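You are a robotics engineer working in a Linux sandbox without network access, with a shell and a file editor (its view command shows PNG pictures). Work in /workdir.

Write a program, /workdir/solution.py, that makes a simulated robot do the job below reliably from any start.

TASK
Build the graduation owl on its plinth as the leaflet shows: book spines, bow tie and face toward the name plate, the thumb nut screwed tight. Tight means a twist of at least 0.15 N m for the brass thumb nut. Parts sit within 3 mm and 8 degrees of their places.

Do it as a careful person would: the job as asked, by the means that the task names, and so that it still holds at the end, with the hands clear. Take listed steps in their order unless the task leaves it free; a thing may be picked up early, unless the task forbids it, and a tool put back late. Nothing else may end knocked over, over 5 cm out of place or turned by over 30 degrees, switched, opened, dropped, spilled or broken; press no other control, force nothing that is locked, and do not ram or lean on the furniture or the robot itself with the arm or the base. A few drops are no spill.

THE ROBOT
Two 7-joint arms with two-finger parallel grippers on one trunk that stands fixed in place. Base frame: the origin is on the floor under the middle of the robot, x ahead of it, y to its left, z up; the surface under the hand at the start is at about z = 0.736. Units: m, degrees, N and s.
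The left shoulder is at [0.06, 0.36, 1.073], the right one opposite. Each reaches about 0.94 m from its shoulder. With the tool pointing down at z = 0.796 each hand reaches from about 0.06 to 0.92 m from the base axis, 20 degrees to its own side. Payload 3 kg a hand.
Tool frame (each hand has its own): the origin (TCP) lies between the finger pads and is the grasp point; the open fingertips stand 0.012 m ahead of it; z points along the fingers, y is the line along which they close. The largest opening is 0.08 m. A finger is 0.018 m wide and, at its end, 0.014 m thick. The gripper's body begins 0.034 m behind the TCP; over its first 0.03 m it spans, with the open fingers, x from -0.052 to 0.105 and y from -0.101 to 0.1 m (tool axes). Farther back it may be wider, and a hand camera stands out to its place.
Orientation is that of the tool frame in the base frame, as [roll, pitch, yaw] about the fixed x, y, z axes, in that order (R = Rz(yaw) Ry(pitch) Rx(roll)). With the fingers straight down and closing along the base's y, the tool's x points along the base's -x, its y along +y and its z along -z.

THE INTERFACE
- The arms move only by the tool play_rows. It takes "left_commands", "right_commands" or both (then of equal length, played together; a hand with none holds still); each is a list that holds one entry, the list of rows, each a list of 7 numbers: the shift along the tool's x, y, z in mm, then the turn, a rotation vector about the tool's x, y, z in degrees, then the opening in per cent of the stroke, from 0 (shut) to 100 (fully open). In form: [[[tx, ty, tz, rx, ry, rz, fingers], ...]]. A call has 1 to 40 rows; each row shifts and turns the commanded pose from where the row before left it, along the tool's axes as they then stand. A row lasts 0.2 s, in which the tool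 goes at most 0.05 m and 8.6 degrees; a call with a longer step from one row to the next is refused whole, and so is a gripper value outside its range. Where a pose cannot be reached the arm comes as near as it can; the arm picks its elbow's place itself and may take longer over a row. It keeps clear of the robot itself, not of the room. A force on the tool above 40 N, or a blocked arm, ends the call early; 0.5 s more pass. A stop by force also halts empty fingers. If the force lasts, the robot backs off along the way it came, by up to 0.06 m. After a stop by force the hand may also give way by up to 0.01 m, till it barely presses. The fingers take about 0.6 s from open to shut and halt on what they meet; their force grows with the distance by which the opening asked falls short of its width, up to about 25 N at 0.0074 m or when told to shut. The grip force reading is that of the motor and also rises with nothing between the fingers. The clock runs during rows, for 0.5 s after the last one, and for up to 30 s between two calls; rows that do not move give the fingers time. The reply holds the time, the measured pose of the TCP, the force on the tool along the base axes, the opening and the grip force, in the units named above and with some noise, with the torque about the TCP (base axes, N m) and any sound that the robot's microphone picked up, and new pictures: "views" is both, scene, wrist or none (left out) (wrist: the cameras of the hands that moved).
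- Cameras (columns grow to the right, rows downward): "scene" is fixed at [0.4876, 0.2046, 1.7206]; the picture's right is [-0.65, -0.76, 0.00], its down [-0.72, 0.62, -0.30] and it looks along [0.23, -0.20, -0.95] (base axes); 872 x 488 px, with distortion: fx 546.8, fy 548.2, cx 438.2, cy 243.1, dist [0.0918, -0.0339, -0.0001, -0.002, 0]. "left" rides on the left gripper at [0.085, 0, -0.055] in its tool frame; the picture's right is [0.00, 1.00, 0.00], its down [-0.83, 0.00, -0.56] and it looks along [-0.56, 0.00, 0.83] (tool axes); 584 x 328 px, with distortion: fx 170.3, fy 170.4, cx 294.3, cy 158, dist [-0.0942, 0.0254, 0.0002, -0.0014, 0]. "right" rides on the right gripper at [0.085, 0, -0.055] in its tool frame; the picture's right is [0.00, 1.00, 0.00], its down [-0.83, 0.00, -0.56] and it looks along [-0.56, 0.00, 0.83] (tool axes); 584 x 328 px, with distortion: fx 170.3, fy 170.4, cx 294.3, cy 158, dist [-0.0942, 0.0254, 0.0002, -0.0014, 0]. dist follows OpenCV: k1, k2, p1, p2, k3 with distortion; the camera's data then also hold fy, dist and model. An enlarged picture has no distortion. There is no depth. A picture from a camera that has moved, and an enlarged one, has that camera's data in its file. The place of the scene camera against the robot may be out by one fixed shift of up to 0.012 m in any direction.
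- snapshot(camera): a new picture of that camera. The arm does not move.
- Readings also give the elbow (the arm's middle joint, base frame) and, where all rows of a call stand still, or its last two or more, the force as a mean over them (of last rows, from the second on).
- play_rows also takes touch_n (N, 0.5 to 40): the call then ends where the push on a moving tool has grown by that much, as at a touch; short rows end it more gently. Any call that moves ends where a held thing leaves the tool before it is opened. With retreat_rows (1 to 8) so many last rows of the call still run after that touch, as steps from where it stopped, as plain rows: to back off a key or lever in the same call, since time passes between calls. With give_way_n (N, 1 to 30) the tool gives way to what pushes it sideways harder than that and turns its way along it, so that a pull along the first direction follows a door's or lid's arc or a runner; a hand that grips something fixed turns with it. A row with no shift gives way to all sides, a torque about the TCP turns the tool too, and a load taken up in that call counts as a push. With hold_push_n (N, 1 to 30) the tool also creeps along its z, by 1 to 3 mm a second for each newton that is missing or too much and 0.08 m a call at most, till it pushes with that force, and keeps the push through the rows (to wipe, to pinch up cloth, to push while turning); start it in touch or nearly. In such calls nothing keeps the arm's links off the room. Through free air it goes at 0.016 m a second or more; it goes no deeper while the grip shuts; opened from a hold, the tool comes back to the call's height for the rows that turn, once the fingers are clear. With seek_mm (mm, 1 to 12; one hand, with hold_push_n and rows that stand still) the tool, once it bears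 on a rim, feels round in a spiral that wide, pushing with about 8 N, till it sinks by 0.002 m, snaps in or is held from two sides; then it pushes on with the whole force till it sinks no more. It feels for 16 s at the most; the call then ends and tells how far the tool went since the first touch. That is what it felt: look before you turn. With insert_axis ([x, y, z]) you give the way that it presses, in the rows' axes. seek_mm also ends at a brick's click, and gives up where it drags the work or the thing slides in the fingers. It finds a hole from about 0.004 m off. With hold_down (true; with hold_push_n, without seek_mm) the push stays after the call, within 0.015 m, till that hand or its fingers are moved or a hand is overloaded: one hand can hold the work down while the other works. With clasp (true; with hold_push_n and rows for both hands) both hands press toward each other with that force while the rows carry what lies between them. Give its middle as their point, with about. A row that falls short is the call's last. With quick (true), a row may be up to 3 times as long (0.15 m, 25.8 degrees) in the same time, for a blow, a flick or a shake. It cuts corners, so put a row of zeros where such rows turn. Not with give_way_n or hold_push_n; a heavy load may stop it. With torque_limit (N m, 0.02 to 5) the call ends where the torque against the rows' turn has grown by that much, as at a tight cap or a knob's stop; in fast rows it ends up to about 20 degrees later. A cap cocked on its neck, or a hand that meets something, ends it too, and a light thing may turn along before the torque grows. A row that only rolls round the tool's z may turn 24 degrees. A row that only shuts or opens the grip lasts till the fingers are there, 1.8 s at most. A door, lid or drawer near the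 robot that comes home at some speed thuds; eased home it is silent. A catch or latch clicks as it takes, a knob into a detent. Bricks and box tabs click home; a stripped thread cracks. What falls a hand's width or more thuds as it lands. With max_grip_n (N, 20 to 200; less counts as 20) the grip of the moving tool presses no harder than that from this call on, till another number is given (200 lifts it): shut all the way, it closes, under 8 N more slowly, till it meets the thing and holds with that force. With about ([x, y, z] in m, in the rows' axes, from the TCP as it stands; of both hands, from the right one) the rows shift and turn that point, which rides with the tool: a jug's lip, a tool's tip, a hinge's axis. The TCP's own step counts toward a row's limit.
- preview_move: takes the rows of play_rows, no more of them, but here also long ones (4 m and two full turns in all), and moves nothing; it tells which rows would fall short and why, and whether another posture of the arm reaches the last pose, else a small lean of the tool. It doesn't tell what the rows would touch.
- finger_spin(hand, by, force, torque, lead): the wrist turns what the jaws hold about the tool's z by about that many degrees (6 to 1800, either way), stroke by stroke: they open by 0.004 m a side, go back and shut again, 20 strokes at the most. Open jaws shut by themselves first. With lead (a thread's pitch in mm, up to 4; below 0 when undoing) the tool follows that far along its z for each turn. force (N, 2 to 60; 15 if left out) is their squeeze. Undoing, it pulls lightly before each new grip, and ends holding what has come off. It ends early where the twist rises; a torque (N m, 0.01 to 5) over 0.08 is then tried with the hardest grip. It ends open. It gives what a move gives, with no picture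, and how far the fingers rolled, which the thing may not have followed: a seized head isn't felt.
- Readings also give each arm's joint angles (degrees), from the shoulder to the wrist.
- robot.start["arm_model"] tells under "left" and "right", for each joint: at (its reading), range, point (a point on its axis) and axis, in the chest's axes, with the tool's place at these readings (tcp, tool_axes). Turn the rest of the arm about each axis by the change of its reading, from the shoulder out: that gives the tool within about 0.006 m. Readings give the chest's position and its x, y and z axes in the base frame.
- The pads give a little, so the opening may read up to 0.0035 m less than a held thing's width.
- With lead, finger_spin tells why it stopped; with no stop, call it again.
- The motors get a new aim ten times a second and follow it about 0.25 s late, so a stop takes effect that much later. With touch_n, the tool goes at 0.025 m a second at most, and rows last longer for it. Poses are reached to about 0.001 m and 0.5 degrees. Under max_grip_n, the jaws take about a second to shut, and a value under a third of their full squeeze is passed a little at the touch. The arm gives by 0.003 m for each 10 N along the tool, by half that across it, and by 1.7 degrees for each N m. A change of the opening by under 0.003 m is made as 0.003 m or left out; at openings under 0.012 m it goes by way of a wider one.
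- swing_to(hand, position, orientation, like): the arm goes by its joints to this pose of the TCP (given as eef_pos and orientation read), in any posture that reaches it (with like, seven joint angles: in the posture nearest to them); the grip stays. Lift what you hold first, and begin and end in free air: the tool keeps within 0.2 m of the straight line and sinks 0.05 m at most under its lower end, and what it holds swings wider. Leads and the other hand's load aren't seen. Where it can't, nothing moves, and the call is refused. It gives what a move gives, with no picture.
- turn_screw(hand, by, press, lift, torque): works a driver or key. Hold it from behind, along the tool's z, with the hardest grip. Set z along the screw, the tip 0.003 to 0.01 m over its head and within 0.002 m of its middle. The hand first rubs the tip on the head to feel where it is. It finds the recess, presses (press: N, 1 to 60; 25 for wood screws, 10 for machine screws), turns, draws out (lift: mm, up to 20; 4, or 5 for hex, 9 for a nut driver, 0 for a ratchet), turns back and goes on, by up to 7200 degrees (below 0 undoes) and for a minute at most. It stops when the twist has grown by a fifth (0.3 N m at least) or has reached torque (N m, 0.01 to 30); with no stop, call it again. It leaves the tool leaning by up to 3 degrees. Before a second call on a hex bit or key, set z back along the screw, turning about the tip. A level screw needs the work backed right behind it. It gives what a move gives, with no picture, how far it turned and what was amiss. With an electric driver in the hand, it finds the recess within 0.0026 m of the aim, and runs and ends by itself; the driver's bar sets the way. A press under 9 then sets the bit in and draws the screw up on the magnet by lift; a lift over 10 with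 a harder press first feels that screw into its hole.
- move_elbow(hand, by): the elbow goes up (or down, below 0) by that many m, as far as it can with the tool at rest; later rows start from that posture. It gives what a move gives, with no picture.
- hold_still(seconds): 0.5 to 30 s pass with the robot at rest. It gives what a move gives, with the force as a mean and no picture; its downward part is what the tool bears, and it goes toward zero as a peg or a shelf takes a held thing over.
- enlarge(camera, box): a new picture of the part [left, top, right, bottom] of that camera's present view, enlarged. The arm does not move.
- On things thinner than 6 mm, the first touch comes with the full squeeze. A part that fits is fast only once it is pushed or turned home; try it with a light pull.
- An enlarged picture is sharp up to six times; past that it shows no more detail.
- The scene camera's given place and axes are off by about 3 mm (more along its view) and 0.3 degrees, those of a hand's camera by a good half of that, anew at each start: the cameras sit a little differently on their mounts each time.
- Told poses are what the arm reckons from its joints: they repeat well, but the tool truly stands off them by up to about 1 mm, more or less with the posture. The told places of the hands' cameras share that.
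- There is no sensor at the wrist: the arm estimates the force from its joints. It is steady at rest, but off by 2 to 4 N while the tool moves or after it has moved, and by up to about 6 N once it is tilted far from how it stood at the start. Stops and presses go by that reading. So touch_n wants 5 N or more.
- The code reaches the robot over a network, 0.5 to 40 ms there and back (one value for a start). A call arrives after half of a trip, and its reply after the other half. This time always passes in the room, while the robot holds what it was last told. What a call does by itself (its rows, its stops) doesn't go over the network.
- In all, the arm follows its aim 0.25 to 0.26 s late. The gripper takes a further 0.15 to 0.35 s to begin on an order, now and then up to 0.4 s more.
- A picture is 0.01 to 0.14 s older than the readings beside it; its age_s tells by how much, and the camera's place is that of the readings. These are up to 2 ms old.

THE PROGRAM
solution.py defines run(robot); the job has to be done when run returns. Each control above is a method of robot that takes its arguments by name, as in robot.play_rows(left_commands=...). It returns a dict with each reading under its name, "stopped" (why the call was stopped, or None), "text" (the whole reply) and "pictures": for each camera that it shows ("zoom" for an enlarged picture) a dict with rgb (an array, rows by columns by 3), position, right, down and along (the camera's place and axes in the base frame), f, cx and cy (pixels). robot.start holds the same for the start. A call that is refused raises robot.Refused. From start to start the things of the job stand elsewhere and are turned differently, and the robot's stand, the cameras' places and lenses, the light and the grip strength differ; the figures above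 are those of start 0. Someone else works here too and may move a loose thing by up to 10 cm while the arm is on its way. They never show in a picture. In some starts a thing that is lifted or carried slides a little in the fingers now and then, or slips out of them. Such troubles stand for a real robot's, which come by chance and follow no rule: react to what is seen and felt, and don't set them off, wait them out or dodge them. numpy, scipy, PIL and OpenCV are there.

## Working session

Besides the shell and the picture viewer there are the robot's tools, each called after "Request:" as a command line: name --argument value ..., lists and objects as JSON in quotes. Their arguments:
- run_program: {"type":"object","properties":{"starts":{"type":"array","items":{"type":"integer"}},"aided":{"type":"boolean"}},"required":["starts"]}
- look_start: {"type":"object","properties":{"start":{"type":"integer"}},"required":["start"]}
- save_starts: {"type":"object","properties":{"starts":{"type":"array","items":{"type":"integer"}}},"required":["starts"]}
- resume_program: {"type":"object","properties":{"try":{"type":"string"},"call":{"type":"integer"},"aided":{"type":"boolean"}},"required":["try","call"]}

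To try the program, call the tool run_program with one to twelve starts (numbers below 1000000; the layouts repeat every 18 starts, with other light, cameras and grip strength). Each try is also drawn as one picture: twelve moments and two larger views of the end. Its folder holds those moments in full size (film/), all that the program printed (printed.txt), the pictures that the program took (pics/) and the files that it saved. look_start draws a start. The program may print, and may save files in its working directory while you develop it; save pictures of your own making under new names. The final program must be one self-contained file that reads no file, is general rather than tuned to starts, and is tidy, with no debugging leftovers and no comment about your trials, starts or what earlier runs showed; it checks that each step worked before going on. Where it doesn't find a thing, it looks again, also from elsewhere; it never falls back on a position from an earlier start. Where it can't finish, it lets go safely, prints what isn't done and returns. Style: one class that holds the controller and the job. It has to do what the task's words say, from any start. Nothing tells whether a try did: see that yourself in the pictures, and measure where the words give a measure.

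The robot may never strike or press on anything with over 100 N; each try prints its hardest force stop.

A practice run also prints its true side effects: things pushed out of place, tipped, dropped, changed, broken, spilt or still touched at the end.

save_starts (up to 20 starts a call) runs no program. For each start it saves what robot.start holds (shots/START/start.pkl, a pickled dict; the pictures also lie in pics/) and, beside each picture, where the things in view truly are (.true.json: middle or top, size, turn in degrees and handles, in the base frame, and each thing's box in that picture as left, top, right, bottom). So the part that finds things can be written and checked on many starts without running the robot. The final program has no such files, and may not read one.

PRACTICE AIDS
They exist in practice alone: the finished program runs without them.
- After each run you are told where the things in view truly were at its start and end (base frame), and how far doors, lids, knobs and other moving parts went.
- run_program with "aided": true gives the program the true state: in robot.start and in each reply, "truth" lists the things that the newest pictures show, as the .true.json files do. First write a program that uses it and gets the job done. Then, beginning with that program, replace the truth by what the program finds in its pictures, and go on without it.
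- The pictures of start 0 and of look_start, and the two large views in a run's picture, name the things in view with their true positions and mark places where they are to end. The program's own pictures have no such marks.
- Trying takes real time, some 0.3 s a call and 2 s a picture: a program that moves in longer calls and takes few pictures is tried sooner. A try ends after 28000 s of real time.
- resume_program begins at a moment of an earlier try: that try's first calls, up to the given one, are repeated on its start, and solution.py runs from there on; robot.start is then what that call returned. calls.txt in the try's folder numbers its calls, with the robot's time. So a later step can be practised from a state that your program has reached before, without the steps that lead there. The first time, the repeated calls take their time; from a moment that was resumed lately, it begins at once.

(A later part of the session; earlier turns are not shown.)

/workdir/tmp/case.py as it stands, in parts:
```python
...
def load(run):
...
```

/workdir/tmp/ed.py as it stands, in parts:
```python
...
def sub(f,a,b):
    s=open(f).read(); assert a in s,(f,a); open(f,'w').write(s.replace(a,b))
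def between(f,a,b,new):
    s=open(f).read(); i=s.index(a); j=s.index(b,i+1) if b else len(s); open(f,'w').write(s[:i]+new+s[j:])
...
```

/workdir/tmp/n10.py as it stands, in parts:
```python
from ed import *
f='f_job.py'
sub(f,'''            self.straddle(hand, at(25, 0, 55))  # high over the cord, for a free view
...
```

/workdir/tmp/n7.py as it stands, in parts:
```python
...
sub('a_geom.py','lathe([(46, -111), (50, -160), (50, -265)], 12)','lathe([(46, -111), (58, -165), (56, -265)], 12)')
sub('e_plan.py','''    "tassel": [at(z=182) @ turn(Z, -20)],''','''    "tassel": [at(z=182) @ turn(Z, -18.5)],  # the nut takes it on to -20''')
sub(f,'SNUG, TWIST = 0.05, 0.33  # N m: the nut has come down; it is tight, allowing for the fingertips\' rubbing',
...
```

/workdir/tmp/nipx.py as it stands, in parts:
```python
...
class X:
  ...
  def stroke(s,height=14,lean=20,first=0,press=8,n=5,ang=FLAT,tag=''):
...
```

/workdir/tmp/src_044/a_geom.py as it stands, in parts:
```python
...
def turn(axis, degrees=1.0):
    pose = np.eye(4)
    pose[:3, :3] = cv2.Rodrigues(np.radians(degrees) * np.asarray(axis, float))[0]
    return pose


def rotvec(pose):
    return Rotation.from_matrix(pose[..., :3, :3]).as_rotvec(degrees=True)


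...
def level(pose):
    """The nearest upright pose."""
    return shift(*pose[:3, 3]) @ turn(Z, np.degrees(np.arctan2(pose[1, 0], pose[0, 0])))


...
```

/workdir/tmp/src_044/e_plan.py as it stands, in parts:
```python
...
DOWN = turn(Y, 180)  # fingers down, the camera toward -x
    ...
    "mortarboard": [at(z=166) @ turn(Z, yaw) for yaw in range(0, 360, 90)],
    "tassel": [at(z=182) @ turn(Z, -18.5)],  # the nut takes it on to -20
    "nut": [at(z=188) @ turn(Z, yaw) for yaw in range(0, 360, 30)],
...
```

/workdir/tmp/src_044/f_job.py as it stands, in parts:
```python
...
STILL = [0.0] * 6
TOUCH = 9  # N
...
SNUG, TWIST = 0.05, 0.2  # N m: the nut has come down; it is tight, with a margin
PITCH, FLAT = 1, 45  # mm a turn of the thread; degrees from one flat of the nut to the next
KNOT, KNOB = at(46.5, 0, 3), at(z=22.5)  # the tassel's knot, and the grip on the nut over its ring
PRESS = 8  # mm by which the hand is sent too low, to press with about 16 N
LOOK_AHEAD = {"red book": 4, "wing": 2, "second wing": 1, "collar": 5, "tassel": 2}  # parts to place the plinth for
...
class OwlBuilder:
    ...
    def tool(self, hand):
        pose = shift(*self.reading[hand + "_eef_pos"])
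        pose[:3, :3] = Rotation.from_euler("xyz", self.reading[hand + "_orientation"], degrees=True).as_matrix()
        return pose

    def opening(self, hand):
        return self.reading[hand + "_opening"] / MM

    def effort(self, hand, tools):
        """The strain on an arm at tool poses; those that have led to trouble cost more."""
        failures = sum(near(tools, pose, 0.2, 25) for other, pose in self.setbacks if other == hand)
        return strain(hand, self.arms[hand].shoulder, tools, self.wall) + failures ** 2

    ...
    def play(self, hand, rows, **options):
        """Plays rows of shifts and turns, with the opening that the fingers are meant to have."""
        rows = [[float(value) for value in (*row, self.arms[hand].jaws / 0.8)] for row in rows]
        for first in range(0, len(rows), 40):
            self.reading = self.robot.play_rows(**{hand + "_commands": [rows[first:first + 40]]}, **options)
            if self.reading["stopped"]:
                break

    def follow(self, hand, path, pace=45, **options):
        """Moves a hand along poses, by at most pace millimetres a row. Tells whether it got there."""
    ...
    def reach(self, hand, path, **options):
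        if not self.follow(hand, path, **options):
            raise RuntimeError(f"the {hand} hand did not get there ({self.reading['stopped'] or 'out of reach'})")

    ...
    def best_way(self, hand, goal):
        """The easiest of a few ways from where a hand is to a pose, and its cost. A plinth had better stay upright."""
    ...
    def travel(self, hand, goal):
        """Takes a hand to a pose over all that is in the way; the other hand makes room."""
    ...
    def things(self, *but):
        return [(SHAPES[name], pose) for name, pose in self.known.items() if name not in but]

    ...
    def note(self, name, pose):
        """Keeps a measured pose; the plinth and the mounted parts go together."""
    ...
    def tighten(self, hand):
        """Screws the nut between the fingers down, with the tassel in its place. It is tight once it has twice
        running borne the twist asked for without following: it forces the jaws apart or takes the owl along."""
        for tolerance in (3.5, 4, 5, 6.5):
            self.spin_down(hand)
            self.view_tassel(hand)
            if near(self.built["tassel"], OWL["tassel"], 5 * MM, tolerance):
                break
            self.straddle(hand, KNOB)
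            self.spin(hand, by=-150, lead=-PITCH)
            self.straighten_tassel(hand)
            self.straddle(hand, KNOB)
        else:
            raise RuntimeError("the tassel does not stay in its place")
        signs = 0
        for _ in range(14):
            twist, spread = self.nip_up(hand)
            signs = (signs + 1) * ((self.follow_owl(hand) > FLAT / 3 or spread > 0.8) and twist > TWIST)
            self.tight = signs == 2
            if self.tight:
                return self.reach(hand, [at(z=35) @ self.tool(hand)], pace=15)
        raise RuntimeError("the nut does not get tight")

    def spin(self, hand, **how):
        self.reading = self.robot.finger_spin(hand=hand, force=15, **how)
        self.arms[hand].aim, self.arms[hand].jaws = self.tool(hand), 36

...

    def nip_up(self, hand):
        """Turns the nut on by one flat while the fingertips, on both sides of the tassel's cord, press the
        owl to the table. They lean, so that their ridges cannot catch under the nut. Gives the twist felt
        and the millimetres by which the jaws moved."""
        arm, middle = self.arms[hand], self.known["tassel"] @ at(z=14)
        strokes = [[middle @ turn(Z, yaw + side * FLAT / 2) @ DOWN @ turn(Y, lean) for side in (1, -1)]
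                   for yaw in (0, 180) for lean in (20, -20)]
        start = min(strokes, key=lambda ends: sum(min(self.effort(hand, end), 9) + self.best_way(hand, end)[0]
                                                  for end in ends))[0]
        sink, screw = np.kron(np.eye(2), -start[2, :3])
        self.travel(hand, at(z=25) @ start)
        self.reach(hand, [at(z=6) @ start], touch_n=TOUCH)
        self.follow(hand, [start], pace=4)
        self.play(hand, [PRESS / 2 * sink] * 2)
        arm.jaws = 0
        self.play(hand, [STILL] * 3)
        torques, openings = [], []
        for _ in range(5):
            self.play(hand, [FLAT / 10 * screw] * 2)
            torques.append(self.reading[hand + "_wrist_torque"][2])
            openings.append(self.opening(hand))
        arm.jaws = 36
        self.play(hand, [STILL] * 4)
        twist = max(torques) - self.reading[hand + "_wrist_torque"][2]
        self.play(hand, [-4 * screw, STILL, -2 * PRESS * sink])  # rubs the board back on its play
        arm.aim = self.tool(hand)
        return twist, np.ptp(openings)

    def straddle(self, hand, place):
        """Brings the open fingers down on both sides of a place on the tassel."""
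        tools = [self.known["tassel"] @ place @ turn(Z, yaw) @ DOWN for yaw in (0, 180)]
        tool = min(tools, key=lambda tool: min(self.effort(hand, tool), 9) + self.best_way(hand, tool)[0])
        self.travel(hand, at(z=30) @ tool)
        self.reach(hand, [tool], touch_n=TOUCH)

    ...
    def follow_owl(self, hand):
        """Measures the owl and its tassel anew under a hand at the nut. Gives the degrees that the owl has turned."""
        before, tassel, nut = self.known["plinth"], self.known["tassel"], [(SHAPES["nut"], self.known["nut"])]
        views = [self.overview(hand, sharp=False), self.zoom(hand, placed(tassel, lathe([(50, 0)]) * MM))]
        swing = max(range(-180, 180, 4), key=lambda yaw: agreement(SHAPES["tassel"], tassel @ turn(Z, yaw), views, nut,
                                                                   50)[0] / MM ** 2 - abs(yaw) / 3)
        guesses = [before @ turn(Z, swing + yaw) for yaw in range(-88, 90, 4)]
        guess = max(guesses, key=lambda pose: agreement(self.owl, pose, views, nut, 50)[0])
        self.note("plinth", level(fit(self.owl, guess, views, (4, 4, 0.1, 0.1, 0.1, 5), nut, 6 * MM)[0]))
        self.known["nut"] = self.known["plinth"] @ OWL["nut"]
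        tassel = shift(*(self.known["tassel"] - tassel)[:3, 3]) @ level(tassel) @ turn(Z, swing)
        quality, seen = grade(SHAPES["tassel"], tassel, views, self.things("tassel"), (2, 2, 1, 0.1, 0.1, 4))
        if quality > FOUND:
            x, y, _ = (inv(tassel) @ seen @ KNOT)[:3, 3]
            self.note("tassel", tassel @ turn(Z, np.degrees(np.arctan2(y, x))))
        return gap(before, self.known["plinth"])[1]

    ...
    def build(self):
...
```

View /workdir/tmp/m.jpg

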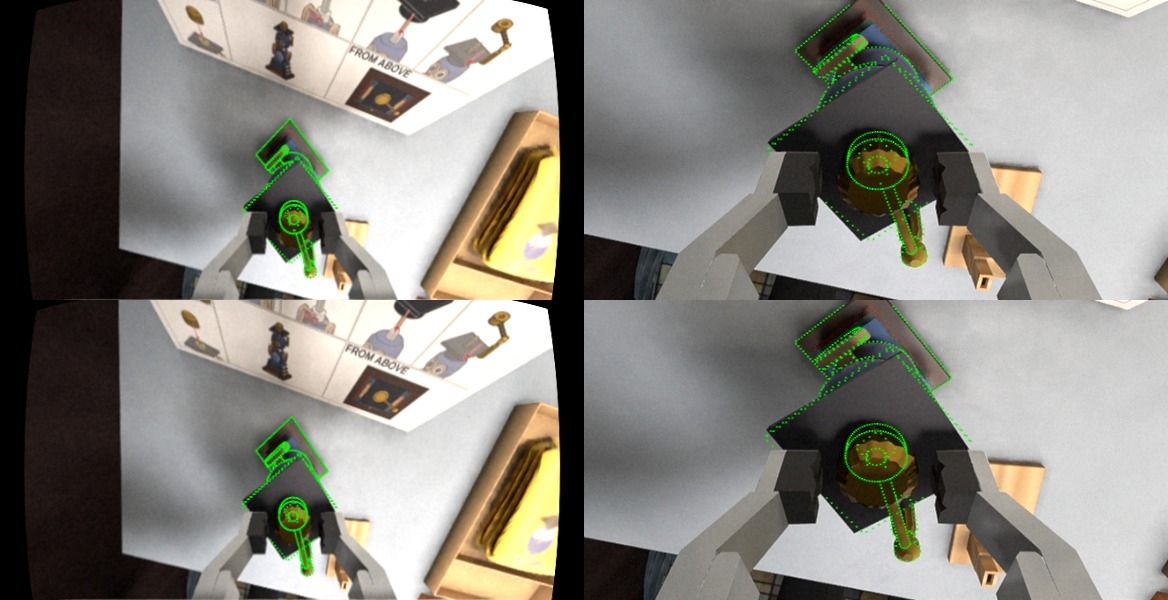

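```bash
cd /workdir/tmp; cat > n11.py <<'EOF'
from ed import *
between('f_job.py','        signs = 0\n','    def spin(self','''        signs, depth, seat = 0, PRESSES[0], self.built["tassel"]
        for _ in range(16):
            twist, spread = self.nip_up(hand, depth)
            signs = (signs + 1) * ((self.follow_owl(hand) > 8 or spread > 0.7) and twist > TWIST)
            depth, self.tight = PRESSES[1] if signs else depth, signs == 2
            dragged = rotvec(inv(self.built["tassel"]) @ seat)[2]
            if dragged > 3:
                self.rub_back(hand, min(1.4 * dragged, 10))
            if self.tight:
                return self.reach(hand, [at(z=35) @ self.tool(hand)], pace=15)
        raise RuntimeError("the nut does not get tight")

''')
between('f_job.py','    def nip_up(','    def straddle(','''    def press_board(self, hand, stroke, depth):
        """Presses the owl to the table with the open fingertips on both sides of the tassel's cord, ready for a
        clockwise stroke. They lean, so that their ridges cannot catch under the nut. Gives the rows for one
        millimetre down and for one degree of the stroke."""
        middle = self.known["tassel"] @ at(z=14)
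        strokes = [[middle @ turn(Z, yaw + side * stroke / 2) @ DOWN @ turn(Y, lean) for side in (1, -1)]
                   for yaw in (0, 180) for lean in (20, -20)]
        start = min(strokes, key=lambda ends: sum(min(self.effort(hand, end), 9) + self.best_way(hand, end)[0]
                                                  for end in ends))[0]
        sink, screw = np.kron(np.eye(2), -start[2, :3])
        self.travel(hand, at(z=25) @ start)
        self.reach(hand, [at(z=6) @ start], touch_n=TOUCH)
        self.follow(hand, [start], pace=4)
        self.play(hand, [depth / 2 * sink] * 2)
        return sink, screw

    def nip_up(self, hand, depth):
        """Turns the nut on by one flat. Gives the twist felt and the millimetres by which it forced the jaws apart."""
        arm, torques, openings = self.arms[hand], [], []
        sink, screw = self.press_board(hand, FLAT, depth)
        arm.jaws = 0
        self.play(hand, [STILL] * 3)
        for _ in range(5):
            self.play(hand, [FLAT / 10 * screw] * 2)
            torques.append(self.reading[hand + "_wrist_torque"][2])
            openings.append(self.opening(hand))
        arm.jaws = 36
        self.play(hand, [STILL] * 4)
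        twist = max(torques) - self.reading[hand + "_wrist_torque"][2]
        self.play(hand, [-(depth + 8) * sink])
        arm.aim = self.tool(hand)
        return twist, max(openings - np.minimum.accumulate(openings))

    def rub_back(self, hand, degrees):
        """Turns the mortarboard back, which the fingertips drag along within its play on the post."""
        arm = self.arms[hand]
        arm.jaws = 44
        sink, screw = self.press_board(hand, -degrees, PRESSES[2])
        self.play(hand, [-degrees / 4 * screw] * 4 + [STILL] * 2 + [-(PRESSES[2] + 8) * sink])
        arm.aim, arm.jaws = self.tool(hand), 36
        self.follow_owl(hand)

''')
sub('f_job.py','''        self.note("plinth", level(fit(self.owl, guess, views, (4, 4, 0.1, 0.1, 0.1, 5), nut, 6 * MM)[0]))
''','''        self.note("plinth", fit(self.owl, guess, views, (4, 4, 0.1, 0.1, 0.1, 5), nut, 6 * MM)[0])
        self.note("plinth", level(fit(SHAPES["plinth"], self.known["plinth"], views, (0.3, 0.3, 0.1, 0.1, 0.1, 5),
                                      self.things("plinth"), 6 * MM)[0]))
''')
sub('f_job.py','PRESS = 8  # mm by which the hand is sent too low, to press with about 16 N','PRESSES = 5, 8, 12  # mm by which the hand is sent too low, to press with about 12, 18 and 25 N')
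sub('e_plan.py','turn(Z, -18.5)','turn(Z, -17)')
build()
EOF
python3 n11.py; cd ..; sed -n 1,200p runs/044_start1042/log.txt | awk '$1>=50 && $1<=56 || $1>=205 && $1<=290' | cut -c1-260; python3 - <<'EOF'
import json
for s in (16,34):
  for t in json.load(open(__import__('glob').glob(f'/workdir/shots/{s}/pics/*scene*.true.json')[0])): print(s,t['name'],t.get('centre'))
EOF
```

```text
  50   28  identify 26s z0.7355 wall0.55 doubt [] missing [] #1 q1.27
  50   28     leaf plin[1.8 -0.1 -3.0 y0 T0] stan[0.1 -2.3 -3.5 y-0 T0] red [1.1 -0.5 -3.5 y-0 T0] gree[1.2 0.3 -3.5 y0 T0] blue[1.9 0.4 -3.5 y0 T0] body[2.9 1.7 -3.5 y1 T0] head[0.5 -3.1 0.4 y-7 T0] mort[3.8 -4.1 -3.5 y0 T0] tass[1.6 -2.5 -1.6 y0 T0] nut[0.7 
  55   51  examine red book #2 q1.48 (752.8,160.0,737.7 y-149.0 t0.0) err[0.8 1.0 -1.3 y0 T0]
  55   51 plan red book -> cost=0.00 hand=left grip=grip(z[ 0.  0. -1.] x[-1.  0. -0.] at[31.   0.  14.5]) goal=(752.8,160.0,737.7 y-149.0 t0.0) last=True 0s
  55   51 plan green book -> cost=0.00 hand=left grip=grip(z[ 0.  0. -1.] x[-1.  0. -0.] at[-31.    0.   14.5]) goal=(725.2,286.3,737.7 y-163.7 t0.0) last=True 0s
  55   51 plan blue book -> cost=1.21 hand=left grip=grip(z[ 0.   0.6 -0.8] x[0.  0.8 0.6] at[ -0.  -18.7  17.7]) goal=(877.9,181.4,737.7 y-78.9 t0.0) last=True 0s
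  55   51 plan body -> cost=inf 0s
  55   51 plan plinth -> cost=3.40 hand=left grip=grip(z[-0.6  0.  -0.8] x[ 0.8 -0.  -0.6] at[  1.3  -0.  169.5]) goal=(802.8,14.4,737.7 y120.0 t0.0) last=True 0s
  55   51 plan plinth -> cost=2.59 hand=right grip=grip(z[-0.6  0.  -0.8] x[-0.8  0.   0.6] at[  1.3   0.  169.5]) goal=(812.5,-240.0,737.7 y-120.0 t0.0) last=True 0s
  55   51 plan plinth -> cost=2.57 hand=right grip=grip(z[-0.6  0.  -0.8] x[-0.8  0.   0.6] at[  1.3   0.  169.5]) goal=(660.0,-172.5,737.7 y150.0 t0.0) last=True 0s
  55   51 plan plinth -> cost=1.40 hand=left grip=grip(z[-0.6  0.  -0.8] x[-0.8  0.   0.6] at[  1.3   0.  169.5]) goal=(670.0,70.0,737.7 y60.0 t0.0) last=True 0s
  55   51 plan plinth -> cost=1.67 hand=left grip=grip(z[-0.6  0.  -0.8] x[-0.8  0.   0.6] at[  1.3   0.  169.5]) goal=(847.5,285.0,737.7 y-165.0 t0.0) last=True 0s
  55   51 plan plinth -> cost=2.20 hand=right grip=grip(z[-0.6  0.  -0.8] x[-0.8  0.   0.6] at[  1.3   0.  169.5]) goal=(812.5,-240.0,737.7 y165.0 t0.0) last=True 0s
  55   51 plan plinth -> cost=3.69 hand=right grip=grip(z[-0.6  0.  -0.8] x[ 0.8 -0.  -0.6] at[  1.3  -0.  169.5]) goal=(830.0,-22.5,737.7 y-120.0 t0.0) last=True 0s
  55   51 plan plinth -> cost=1.68 hand=right grip=grip(z[-0.6  0.  -0.8] x[-0.8  0.   0.6] at[  1.3   0.  169.5]) goal=(660.0,-172.5,737.7 y-30.0 t0.0) last=True 0s
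  55   51 plan plinth -> cost=1.51 hand=left grip=grip(z[-0.6  0.  -0.8] x[-0.8  0.   0.6] at[  1.3   0.  169.5]) goal=(670.0,70.0,737.7 y-120.0 t0.0) last=True 0s
  55   51 plan plinth -> cost=16.25 hand=left grip=grip(z[-0.6  0.  -0.8] x[-0.8  0.   0.6] at[  1.3   0.  169.5]) goal=(670.0,70.0,737.7 y60.0 t0.0) last=False 0s
  55   51 BRING_IN_REACH done [167, 167, 182, 172, 178, 151, 183, 190, 180, 179, 193]
  55   51 ADD red book
  55   51  plan red book -> cost=2.75 hand=left grip=grip(z[-0.5  0.  -0.8] x[ 0.8 -0.  -0.5] at[31.  -0.  17.7]) goal=(842.8,14.4,751.7 y178.0 t0.0) last=True 0s
 207  273   measure plinth #31 q1.54 (839.9,15.6,739.0 y179.1 t0.1) moved [-1.5 -0.2 -0.1  0.   0.1  1.3] err[-0.9 1.0 0.5 y0 T0]
 208  273   grasp True #32 q1.59 moved [ 0.1  0.  -0.2  0.1  0.1 -0. ] (841.4,-44.3,955.8 y178.0 t0.2) err[0.4 0.7 -0.2 y0 T0] op51.2
 210  276   grasp True #33 q1.64 moved [ 0.  -0.1  0.1 -0.1 -0.  -0.2] (839.6,15.1,945.9 y179.2 t0.1) err[0.6 1.1 -0.1 y0 T0] op51.2
 212  280   lower 124.00 -> 124.23 2s
 213  280   grasp True #34 q1.57 moved [-0.  -0.3 -0.   0.1 -0.1  0.2] (840.6,15.5,909.2 y179.0 t0.1) err[0.6 0.5 0.2 y-0 T0] op51.2
 214  286   lower 0.00 -> 0.05 7s
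 217  289   measure blue book #35 q1.66 (840.0,15.3,784.6 y179.6 t0.3) moved [-0.  -0.3 -0.3 -0.2 -0.2  0.5] err[1.0 0.3 -0.4 y-0 T0]
 217  289 ADD body
 217  289  plan body -> cost=inf 0s
 217  289  CLEAR_WAY .. body ..
 217  289   plan body -> cost=inf 0s
 217  289  plan body -> cost=inf 0s
 217  289  plan nut -> cost=0.00 hand=left grip=grip(z[ 0.1 -0.3 -1. ] x[-0.2  0.9 -0.3] at[-0.2  0.9 16.8]) goal=(719.7,2.8,739.4 y-4.6 t0.0) last=True 0s
 217  289  plan plinth -> cost=1.77 hand=left grip=grip(z[-0.6  0.  -0.8] x[-0.8  0.   0.6] at[  1.3   0.  169.5]) goal=(787.5,150.0,739.4 y-165.0 t0.0) last=True 0s
 217  289  plan plinth -> cost=4.31 hand=left grip=grip(z[-0.3  0.  -0.9] x[ 0.9 -0.  -0.3] at[  0.7  -0.  169.9]) goal=(695.0,262.5,739.4 y180.0 t0.0) last=True 0s
 217  289  plan plinth -> cost=4.30 hand=left grip=grip(z[-0.3  0.  -0.9] x[ 0.9 -0.  -0.3] at[  0.7  -0.  169.9]) goal=(787.5,150.0,739.4 y150.0 t0.0) last=True 0s
 217  289  plan plinth -> cost=3.01 hand=right grip=grip(z[-0.6  0.  -0.8] x[-0.8  0.   0.6] at[  1.3   0.  169.5]) goal=(660.0,-172.5,739.4 y165.0 t0.0) last=True 0s
 217  289  plan plinth -> cost=1.81 hand=left grip=grip(z[-0.6  0.  -0.8] x[-0.8  0.   0.6] at[  1.3   0.  169.5]) goal=(660.0,47.5,739.4 y-150.0 t0.0) last=True 0s
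 217  289  plan plinth -> cost=4.30 hand=left grip=grip(z[-0.3  0.  -0.9] x[ 0.9 -0.  -0.3] at[  0.7  -0.  169.9]) goal=(695.0,262.5,739.4 y135.0 t0.0) last=True 0s
 217  289  plan plinth -> cost=1.61 hand=left grip=grip(z[-0.6  0.  -0.8] x[-0.8  0.   0.6] at[  1.3   0.  169.5]) goal=(787.5,150.0,739.4 y105.0 t0.0) last=True 0s
 217  289  plan plinth -> cost=1.63 hand=right grip=grip(z[-0.6  0.  -0.8] x[-0.8  0.   0.6] at[  1.3   0.  169.5]) goal=(660.0,-172.5,739.4 y-30.0 t0.0) last=True 0s
 217  289  plan plinth -> cost=2.03 hand=left grip=grip(z[-0.6  0.  -0.8] x[-0.8  0.   0.6] at[  1.3   0.  169.5]) goal=(695.0,262.5,739.4 y-135.0 t0.0) last=True 0s
 217  289  plan plinth -> cost=1.62 hand=left grip=grip(z[-0.6  0.  -0.8] x[-0.8  0.   0.6] at[  1.3   0.  169.5]) goal=(660.0,47.5,739.4 y-105.0 t0.0) last=True 0s
 217  289  SHIFT_TO plinth ..
 217  289   plan plinth -> cost=1.77 hand=left grip=grip(z[-0.6  0.  -0.8] x[-0.8  0.   0.6] at[  1.3   0.  169.5]) goal=(787.5,150.0,739.4 y-165.0 t0.0) last=True 0s
 221  308   measure plinth #36 q1.29 (842.0,15.2,739.1 y179.6 t0.3) moved [ 2.1 -0.4  0.1 -0.  -0.4  0.4] err[1.5 0.7 0.6 y1 T0]
 223  311   measure plinth #37 q1.30 (842.0,15.5,739.3 y179.3 t0.4) moved [-0.   0.3  0.2  0.  -0.1 -0.2] err[1.4 1.0 0.8 y0 T0]
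 228  318   grasp True #38 q1.48 moved [ 0.6  0.1  0.6 -0.1  0.3 -0. ] (841.7,15.7,760.4 y179.4 t0.3) err[2.3 1.1 0.9 y0 T0] op9.9
 228  318   plan plinth -> cost=0.32 hand=left grip=grip(z[-0.6 -0.  -0.8] x[-0.8 -0.   0.6] at[  1.4  -0.1 168.8]) goal=(787.5,150.0,739.4 y-165.0 t0.0) last=True 0s
 228  318   PUT_DOWN (787.5,150.0,739.4 y-165.0 t0.0)
 230  321    grasp True #39 q1.47 moved [ 0.1 -0.2 -0.2  0.1  0.1 -0.1] (789.1,150.2,753.8 y-165.3 t0.3) err[1.6 1.5 1.3 y1 T0] op9.9
 232  324    lower 0 -> 1.09 2s
 234  327  BRING_IN_REACH done [240, 144, 144, 144, 144, 144, 144, 144, 144, 144, 144]
 234  327  plan body -> cost=inf 0s
 234  327  CLEAR_WAY .. body ..
 234  327   plan body -> cost=inf 0s
 234  327  plan body -> cost=inf 0s
 234  327  plan nut -> cost=0.00 hand=left grip=grip(z[ 0.1 -0.3 -1. ] x[-0.2  0.9 -0.3] at[-0.2  0.9 16.8]) goal=(719.7,2.8,739.4 y-4.6 t0.0) last=True 0s
 234  327  plan plinth -> cost=0.28 hand=left grip=grip(z[ 0.  0. -1.] x[-1.  0. -0.] at[ -0.   0. 170.]) goal=(695.0,262.5,739.4 y-165.0 t0.0) last=True 0s
 234  327  plan plinth -> cost=0.55 hand=left grip=grip(z[ 0.  0. -1.] x[-0. -1. -0.] at[ -0.  -0. 170.]) goal=(787.5,150.0,739.4 y150.0 t0.0) last=True 0s
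 234  327  plan plinth -> cost=0.28 hand=left grip=grip(z[ 0.  0. -1.] x[-0. -1. -0.] at[ -0.  -0. 170.]) goal=(695.0,262.5,739.4 y150.0 t0.0) last=True 0s
 234  327  plan plinth -> cost=0.28 hand=left grip=grip(z[ 0.  0. -1.] x[-1.  0. -0.] at[ -0.   0. 170.]) goal=(660.0,47.5,739.4 y-150.0 t0.0) last=True 0s
 234  327  plan plinth -> cost=1.96 hand=left grip=grip(z[ 0.   0.3 -0.9] x[-0.  -0.9 -0.3] at[ -0.   -0.7 169.9]) goal=(660.0,-172.5,739.4 y165.0 t0.0) last=True 0s
 234  327  plan plinth -> cost=0.55 hand=left grip=grip(z[ 0.  0. -1.] x[-1.  0. -0.] at[ -0.   0. 170.]) goal=(787.5,150.0,739.4 y-90.0 t0.0) last=True 0s
 234  327  plan plinth -> cost=0.28 hand=left grip=grip(z[ 0.  0. -1.] x[-1.  0. -0.] at[ -0.   0. 170.]) goal=(695.0,262.5,739.4 y-120.0 t0.0) last=True 0s
 234  327  plan plinth -> cost=0.28 hand=left grip=grip(z[ 0.  0. -1.] x[-1.  0. -0.] at[ -0.   0. 170.]) goal=(660.0,47.5,739.4 y-105.0 t0.0) last=True 0s
 234  327  plan plinth -> cost=2.63 hand=right grip=grip(z[-0.6  0.  -0.8] x[-0.8  0.   0.6] at[  1.3   0.  169.5]) goal=(660.0,-172.5,739.4 y-30.0 t0.0) last=True 0s
 234  327  plan plinth -> cost=0.55 hand=left grip=grip(z[ 0.  0. -1.] x[-0. -1. -0.] at[ -0.  -0. 170.]) goal=(787.5,150.0,739.4 y105.0 t0.0) last=True 0s
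 234  327  BRING_IN_REACH done [144, 144, 144, 144, 144, 144, 144, 144, 144, 144, 144]
 234  327  plan body -> cost=inf 0s
 234  327  FISH_OUT body
 234  327   plan body -> cost=13.09 hand=left grip=grip(z[-0.3  0.7 -0.6] x[-0.2  0.6  0.8] at[  7.7 -22.6  40.3]) goal=(965.0,293.7,739.4 y-99.0 t0.0) last=True 0s
 238  340   measure body #40 q1.31 (963.0,293.0,739.1 y-99.4 t0.1) moved [-2.  -0.7 -0.3 -0.1 -0.1 -0.3] err[0.9 1.0 0.1 y1 T0]
 240  343   measure body #41 q1.31 (962.8,292.8,739.0 y-99.5 t0.3) moved [-0.1 -0.2 -0.1 -0.1 -0.1 -0.1] err[0.7 0.9 0.0 y1 T0]
 242  347   RAISED RuntimeError('the fingers did not close on the body as they should') ['fish_out:2009', 'pick:1692']
 242  347 RECOVER
 243  349 SURVEY body
 284  372  identify 1s z0.7394 wall0.55 doubt [] missing [] #42 q0.79
 284  372     leaf plin[2.4 2.4 0.9 y-0 T0] stan[0.1 -2.3 0.4 y-0 T0] gree[2.5 2.0 0.4 y1 T0] blue[2.5 2.0 0.4 y1 T0] body[-43.3 35.9 0.4 y176 T0] head[0.5 -3.1 0.4 y-7 T0] mort[3.8 -4.1 0.4 y0 T0] tass[1.6 -2.5 -1.6 y0 T0] nut[0.7 -1.2 0.9 y-1 T0] coll[-0.6 -
 284  372 ADD body
 284  372  plan body -> cost=inf 0s
 284  372  CLEAR_WAY .. body ..
 284  372   plan body -> cost=inf 0s
 284  372  plan body -> cost=inf 0s
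 284  372  plan nut -> cost=0.00 hand=left grip=grip(z[ 0.1 -0.3 -1. ] x[-0.2  0.9 -0.3] at[-0.2  0.9 16.8]) goal=(719.7,2.8,739.4 y-4.6 t0.0) last=True 0s
 284  372  plan plinth -> cost=0.28 hand=left grip=grip(z[ 0.  0. -1.] x[-1.  0. -0.] at[ -0.   0. 170.]) goal=(707.5,265.0,739.4 y-165.0 t0.0) last=True 0s
 284  372  plan plinth -> cost=0.55 hand=left grip=grip(z[ 0.  0. -1.] x[-0. -1. -0.] at[ -0.  -0. 170.]) goal=(787.5,150.0,739.4 y150.0 t0.0) last=True 0s
 284  372  plan plinth -> cost=0.28 hand=left grip=grip(z[ 0.  0. -1.] x[-0. -1. -0.] at[ -0.  -0. 170.]) goal=(707.5,265.0,739.4 y150.0 t0.0) last=True 0s
 284  372  plan plinth -> cost=0.28 hand=left grip=grip(z[ 0.  0. -1.] x[-1.  0. -0.] at[ -0.   0. 170.]) goal=(660.0,47.5,739.4 y-150.0 t0.0) last=True 0s
 284  372  plan plinth -> cost=1.96 hand=left grip=grip(z[ 0.   0.3 -0.9] x[-0.  -0.9 -0.3] at[ -0.   -0.7 169.9]) goal=(660.0,-172.5,739.4 y165.0 t0.0) last=True 0s
 284  372  plan plinth -> cost=0.55 hand=left grip=grip(z[ 0.  0. -1.] x[-1.  0. -0.] at[ -0.   0. 170.]) goal=(787.5,150.0,739.4 y-90.0 t0.0) last=True 0s
 284  372  plan plinth -> cost=0.28 hand=left grip=grip(z[ 0.  0. -1.] x[-1.  0. -0.] at[ -0.   0. 170.]) goal=(707.5,265.0,739.4 y-120.0 t0.0) last=True 0s
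 284  372  plan plinth -> cost=0.28 hand=left grip=grip(z[ 0.  0. -1.] x[-1.  0. -0.] at[ -0.   0. 170.]) goal=(660.0,47.5,739.4 y-105.0 t0.0) last=True 0s
 284  372  plan plinth -> cost=2.63 hand=right grip=grip(z[-0.6  0.  -0.8] x[-0.8  0.   0.6] at[  1.3   0.  169.5]) goal=(660.0,-172.5,739.4 y-30.0 t0.0) last=True 0s
 284  372  plan plinth -> cost=0.55 hand=left grip=grip(z[ 0.  0. -1.] x[-0. -1. -0.] at[ -0.  -0. 170.]) goal=(787.5,150.0,739.4 y105.0 t0.0) last=True 0s
 284  372  BRING_IN_REACH done [144, 144, 144, 144, 144, 144, 144, 144, 144, 144, 144]
 284  372  plan body -> cost=inf 0s
 284  372  FISH_OUT body
 284  372   plan body -> cost=14.28 hand=left grip=grip(z[-0.3  0.7 -0.6] x[-0.2  0.6  0.8] at[  8.  -22.5  40.3]) goal=(962.7,292.9,739.4 y-99.5 t0.0) last=True 0s
 289  394   RAISED RuntimeError('the body is not where it was') ['fish_out:2009', 'pick:1683', 'approach:1663', 'check_surroundings:1487', 'miss:1465']
 289  394 RECOVER
 290  396 SURVEY bodyTraceback (most recent call last):
  File "<stdin>", line 3, in <module>
TypeError: string indices must be integers, not 'str'
```

View /workdir/runs/044_start1042/film.png

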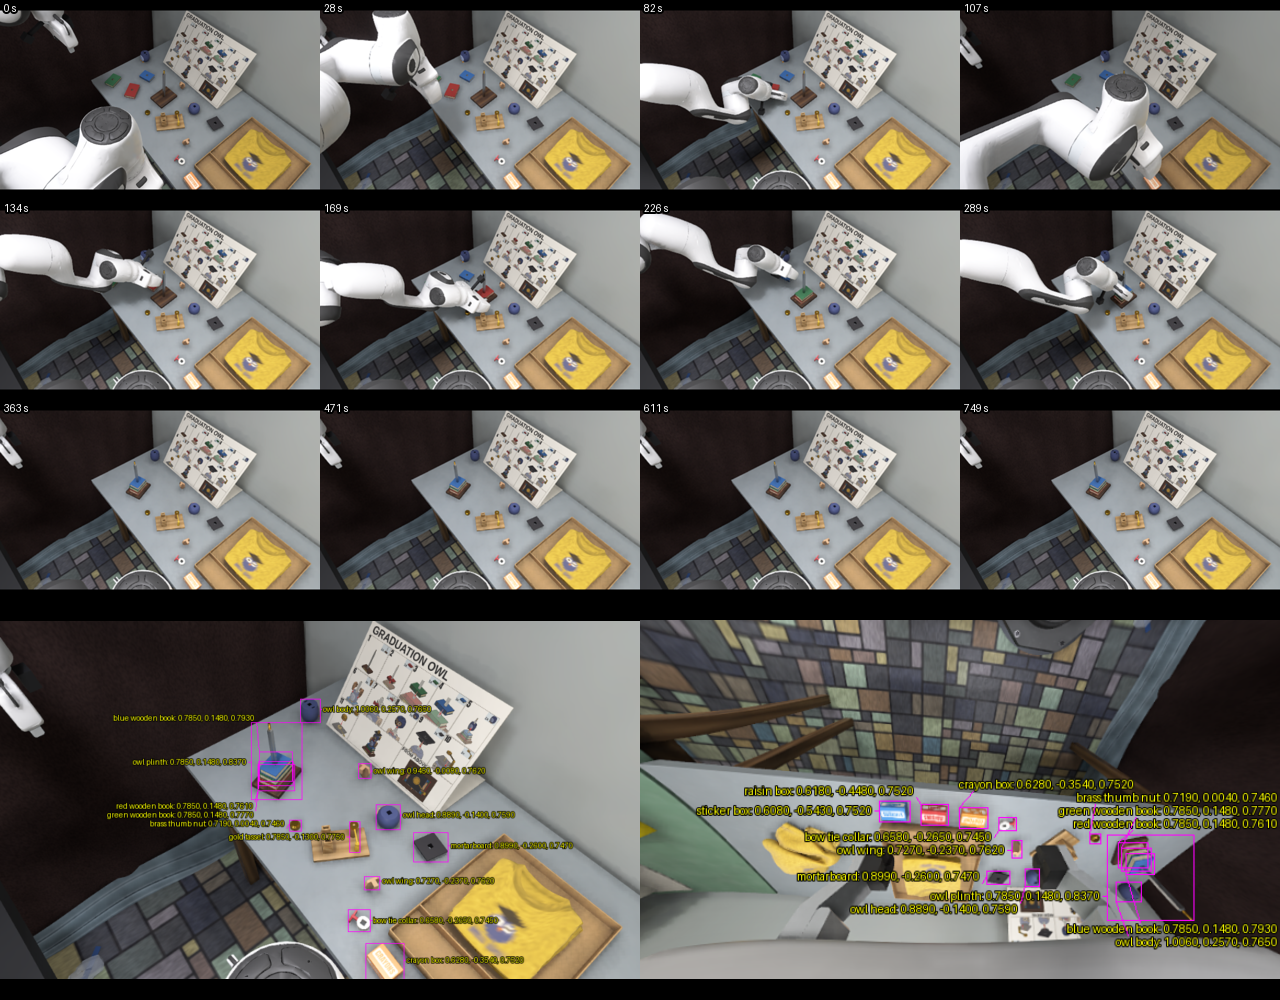

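```bash
cd /workdir && wc -l src/*.py && cat build.sh && cat tmp/devsol.py && cat tmp/cfg.txt && ls runs | tail -20
```

```text
   338 src/a_geom.py
    80 src/b_view.py
   180 src/c_see.py
   157 src/d_find.py
   284 src/e_plan.py
  1099 src/f_job.py
  2138 total
cd /workdir && cat src/[a-z]_*.py > owl.py
import sys; sys.path.insert(0,'/workdir')
from dev import run
dict(p=0)
037_start1024
038_start1024
039_start1024
040_start1014
041_start1009
042_start1009
043_start1009
044_start1011
044_start1012
044_start1013
044_start1016
044_start1017
044_start1042
045_start1013
046_start1013
047_start1013
048_start1013
049_start1013
050_start1013
051_start1013
```

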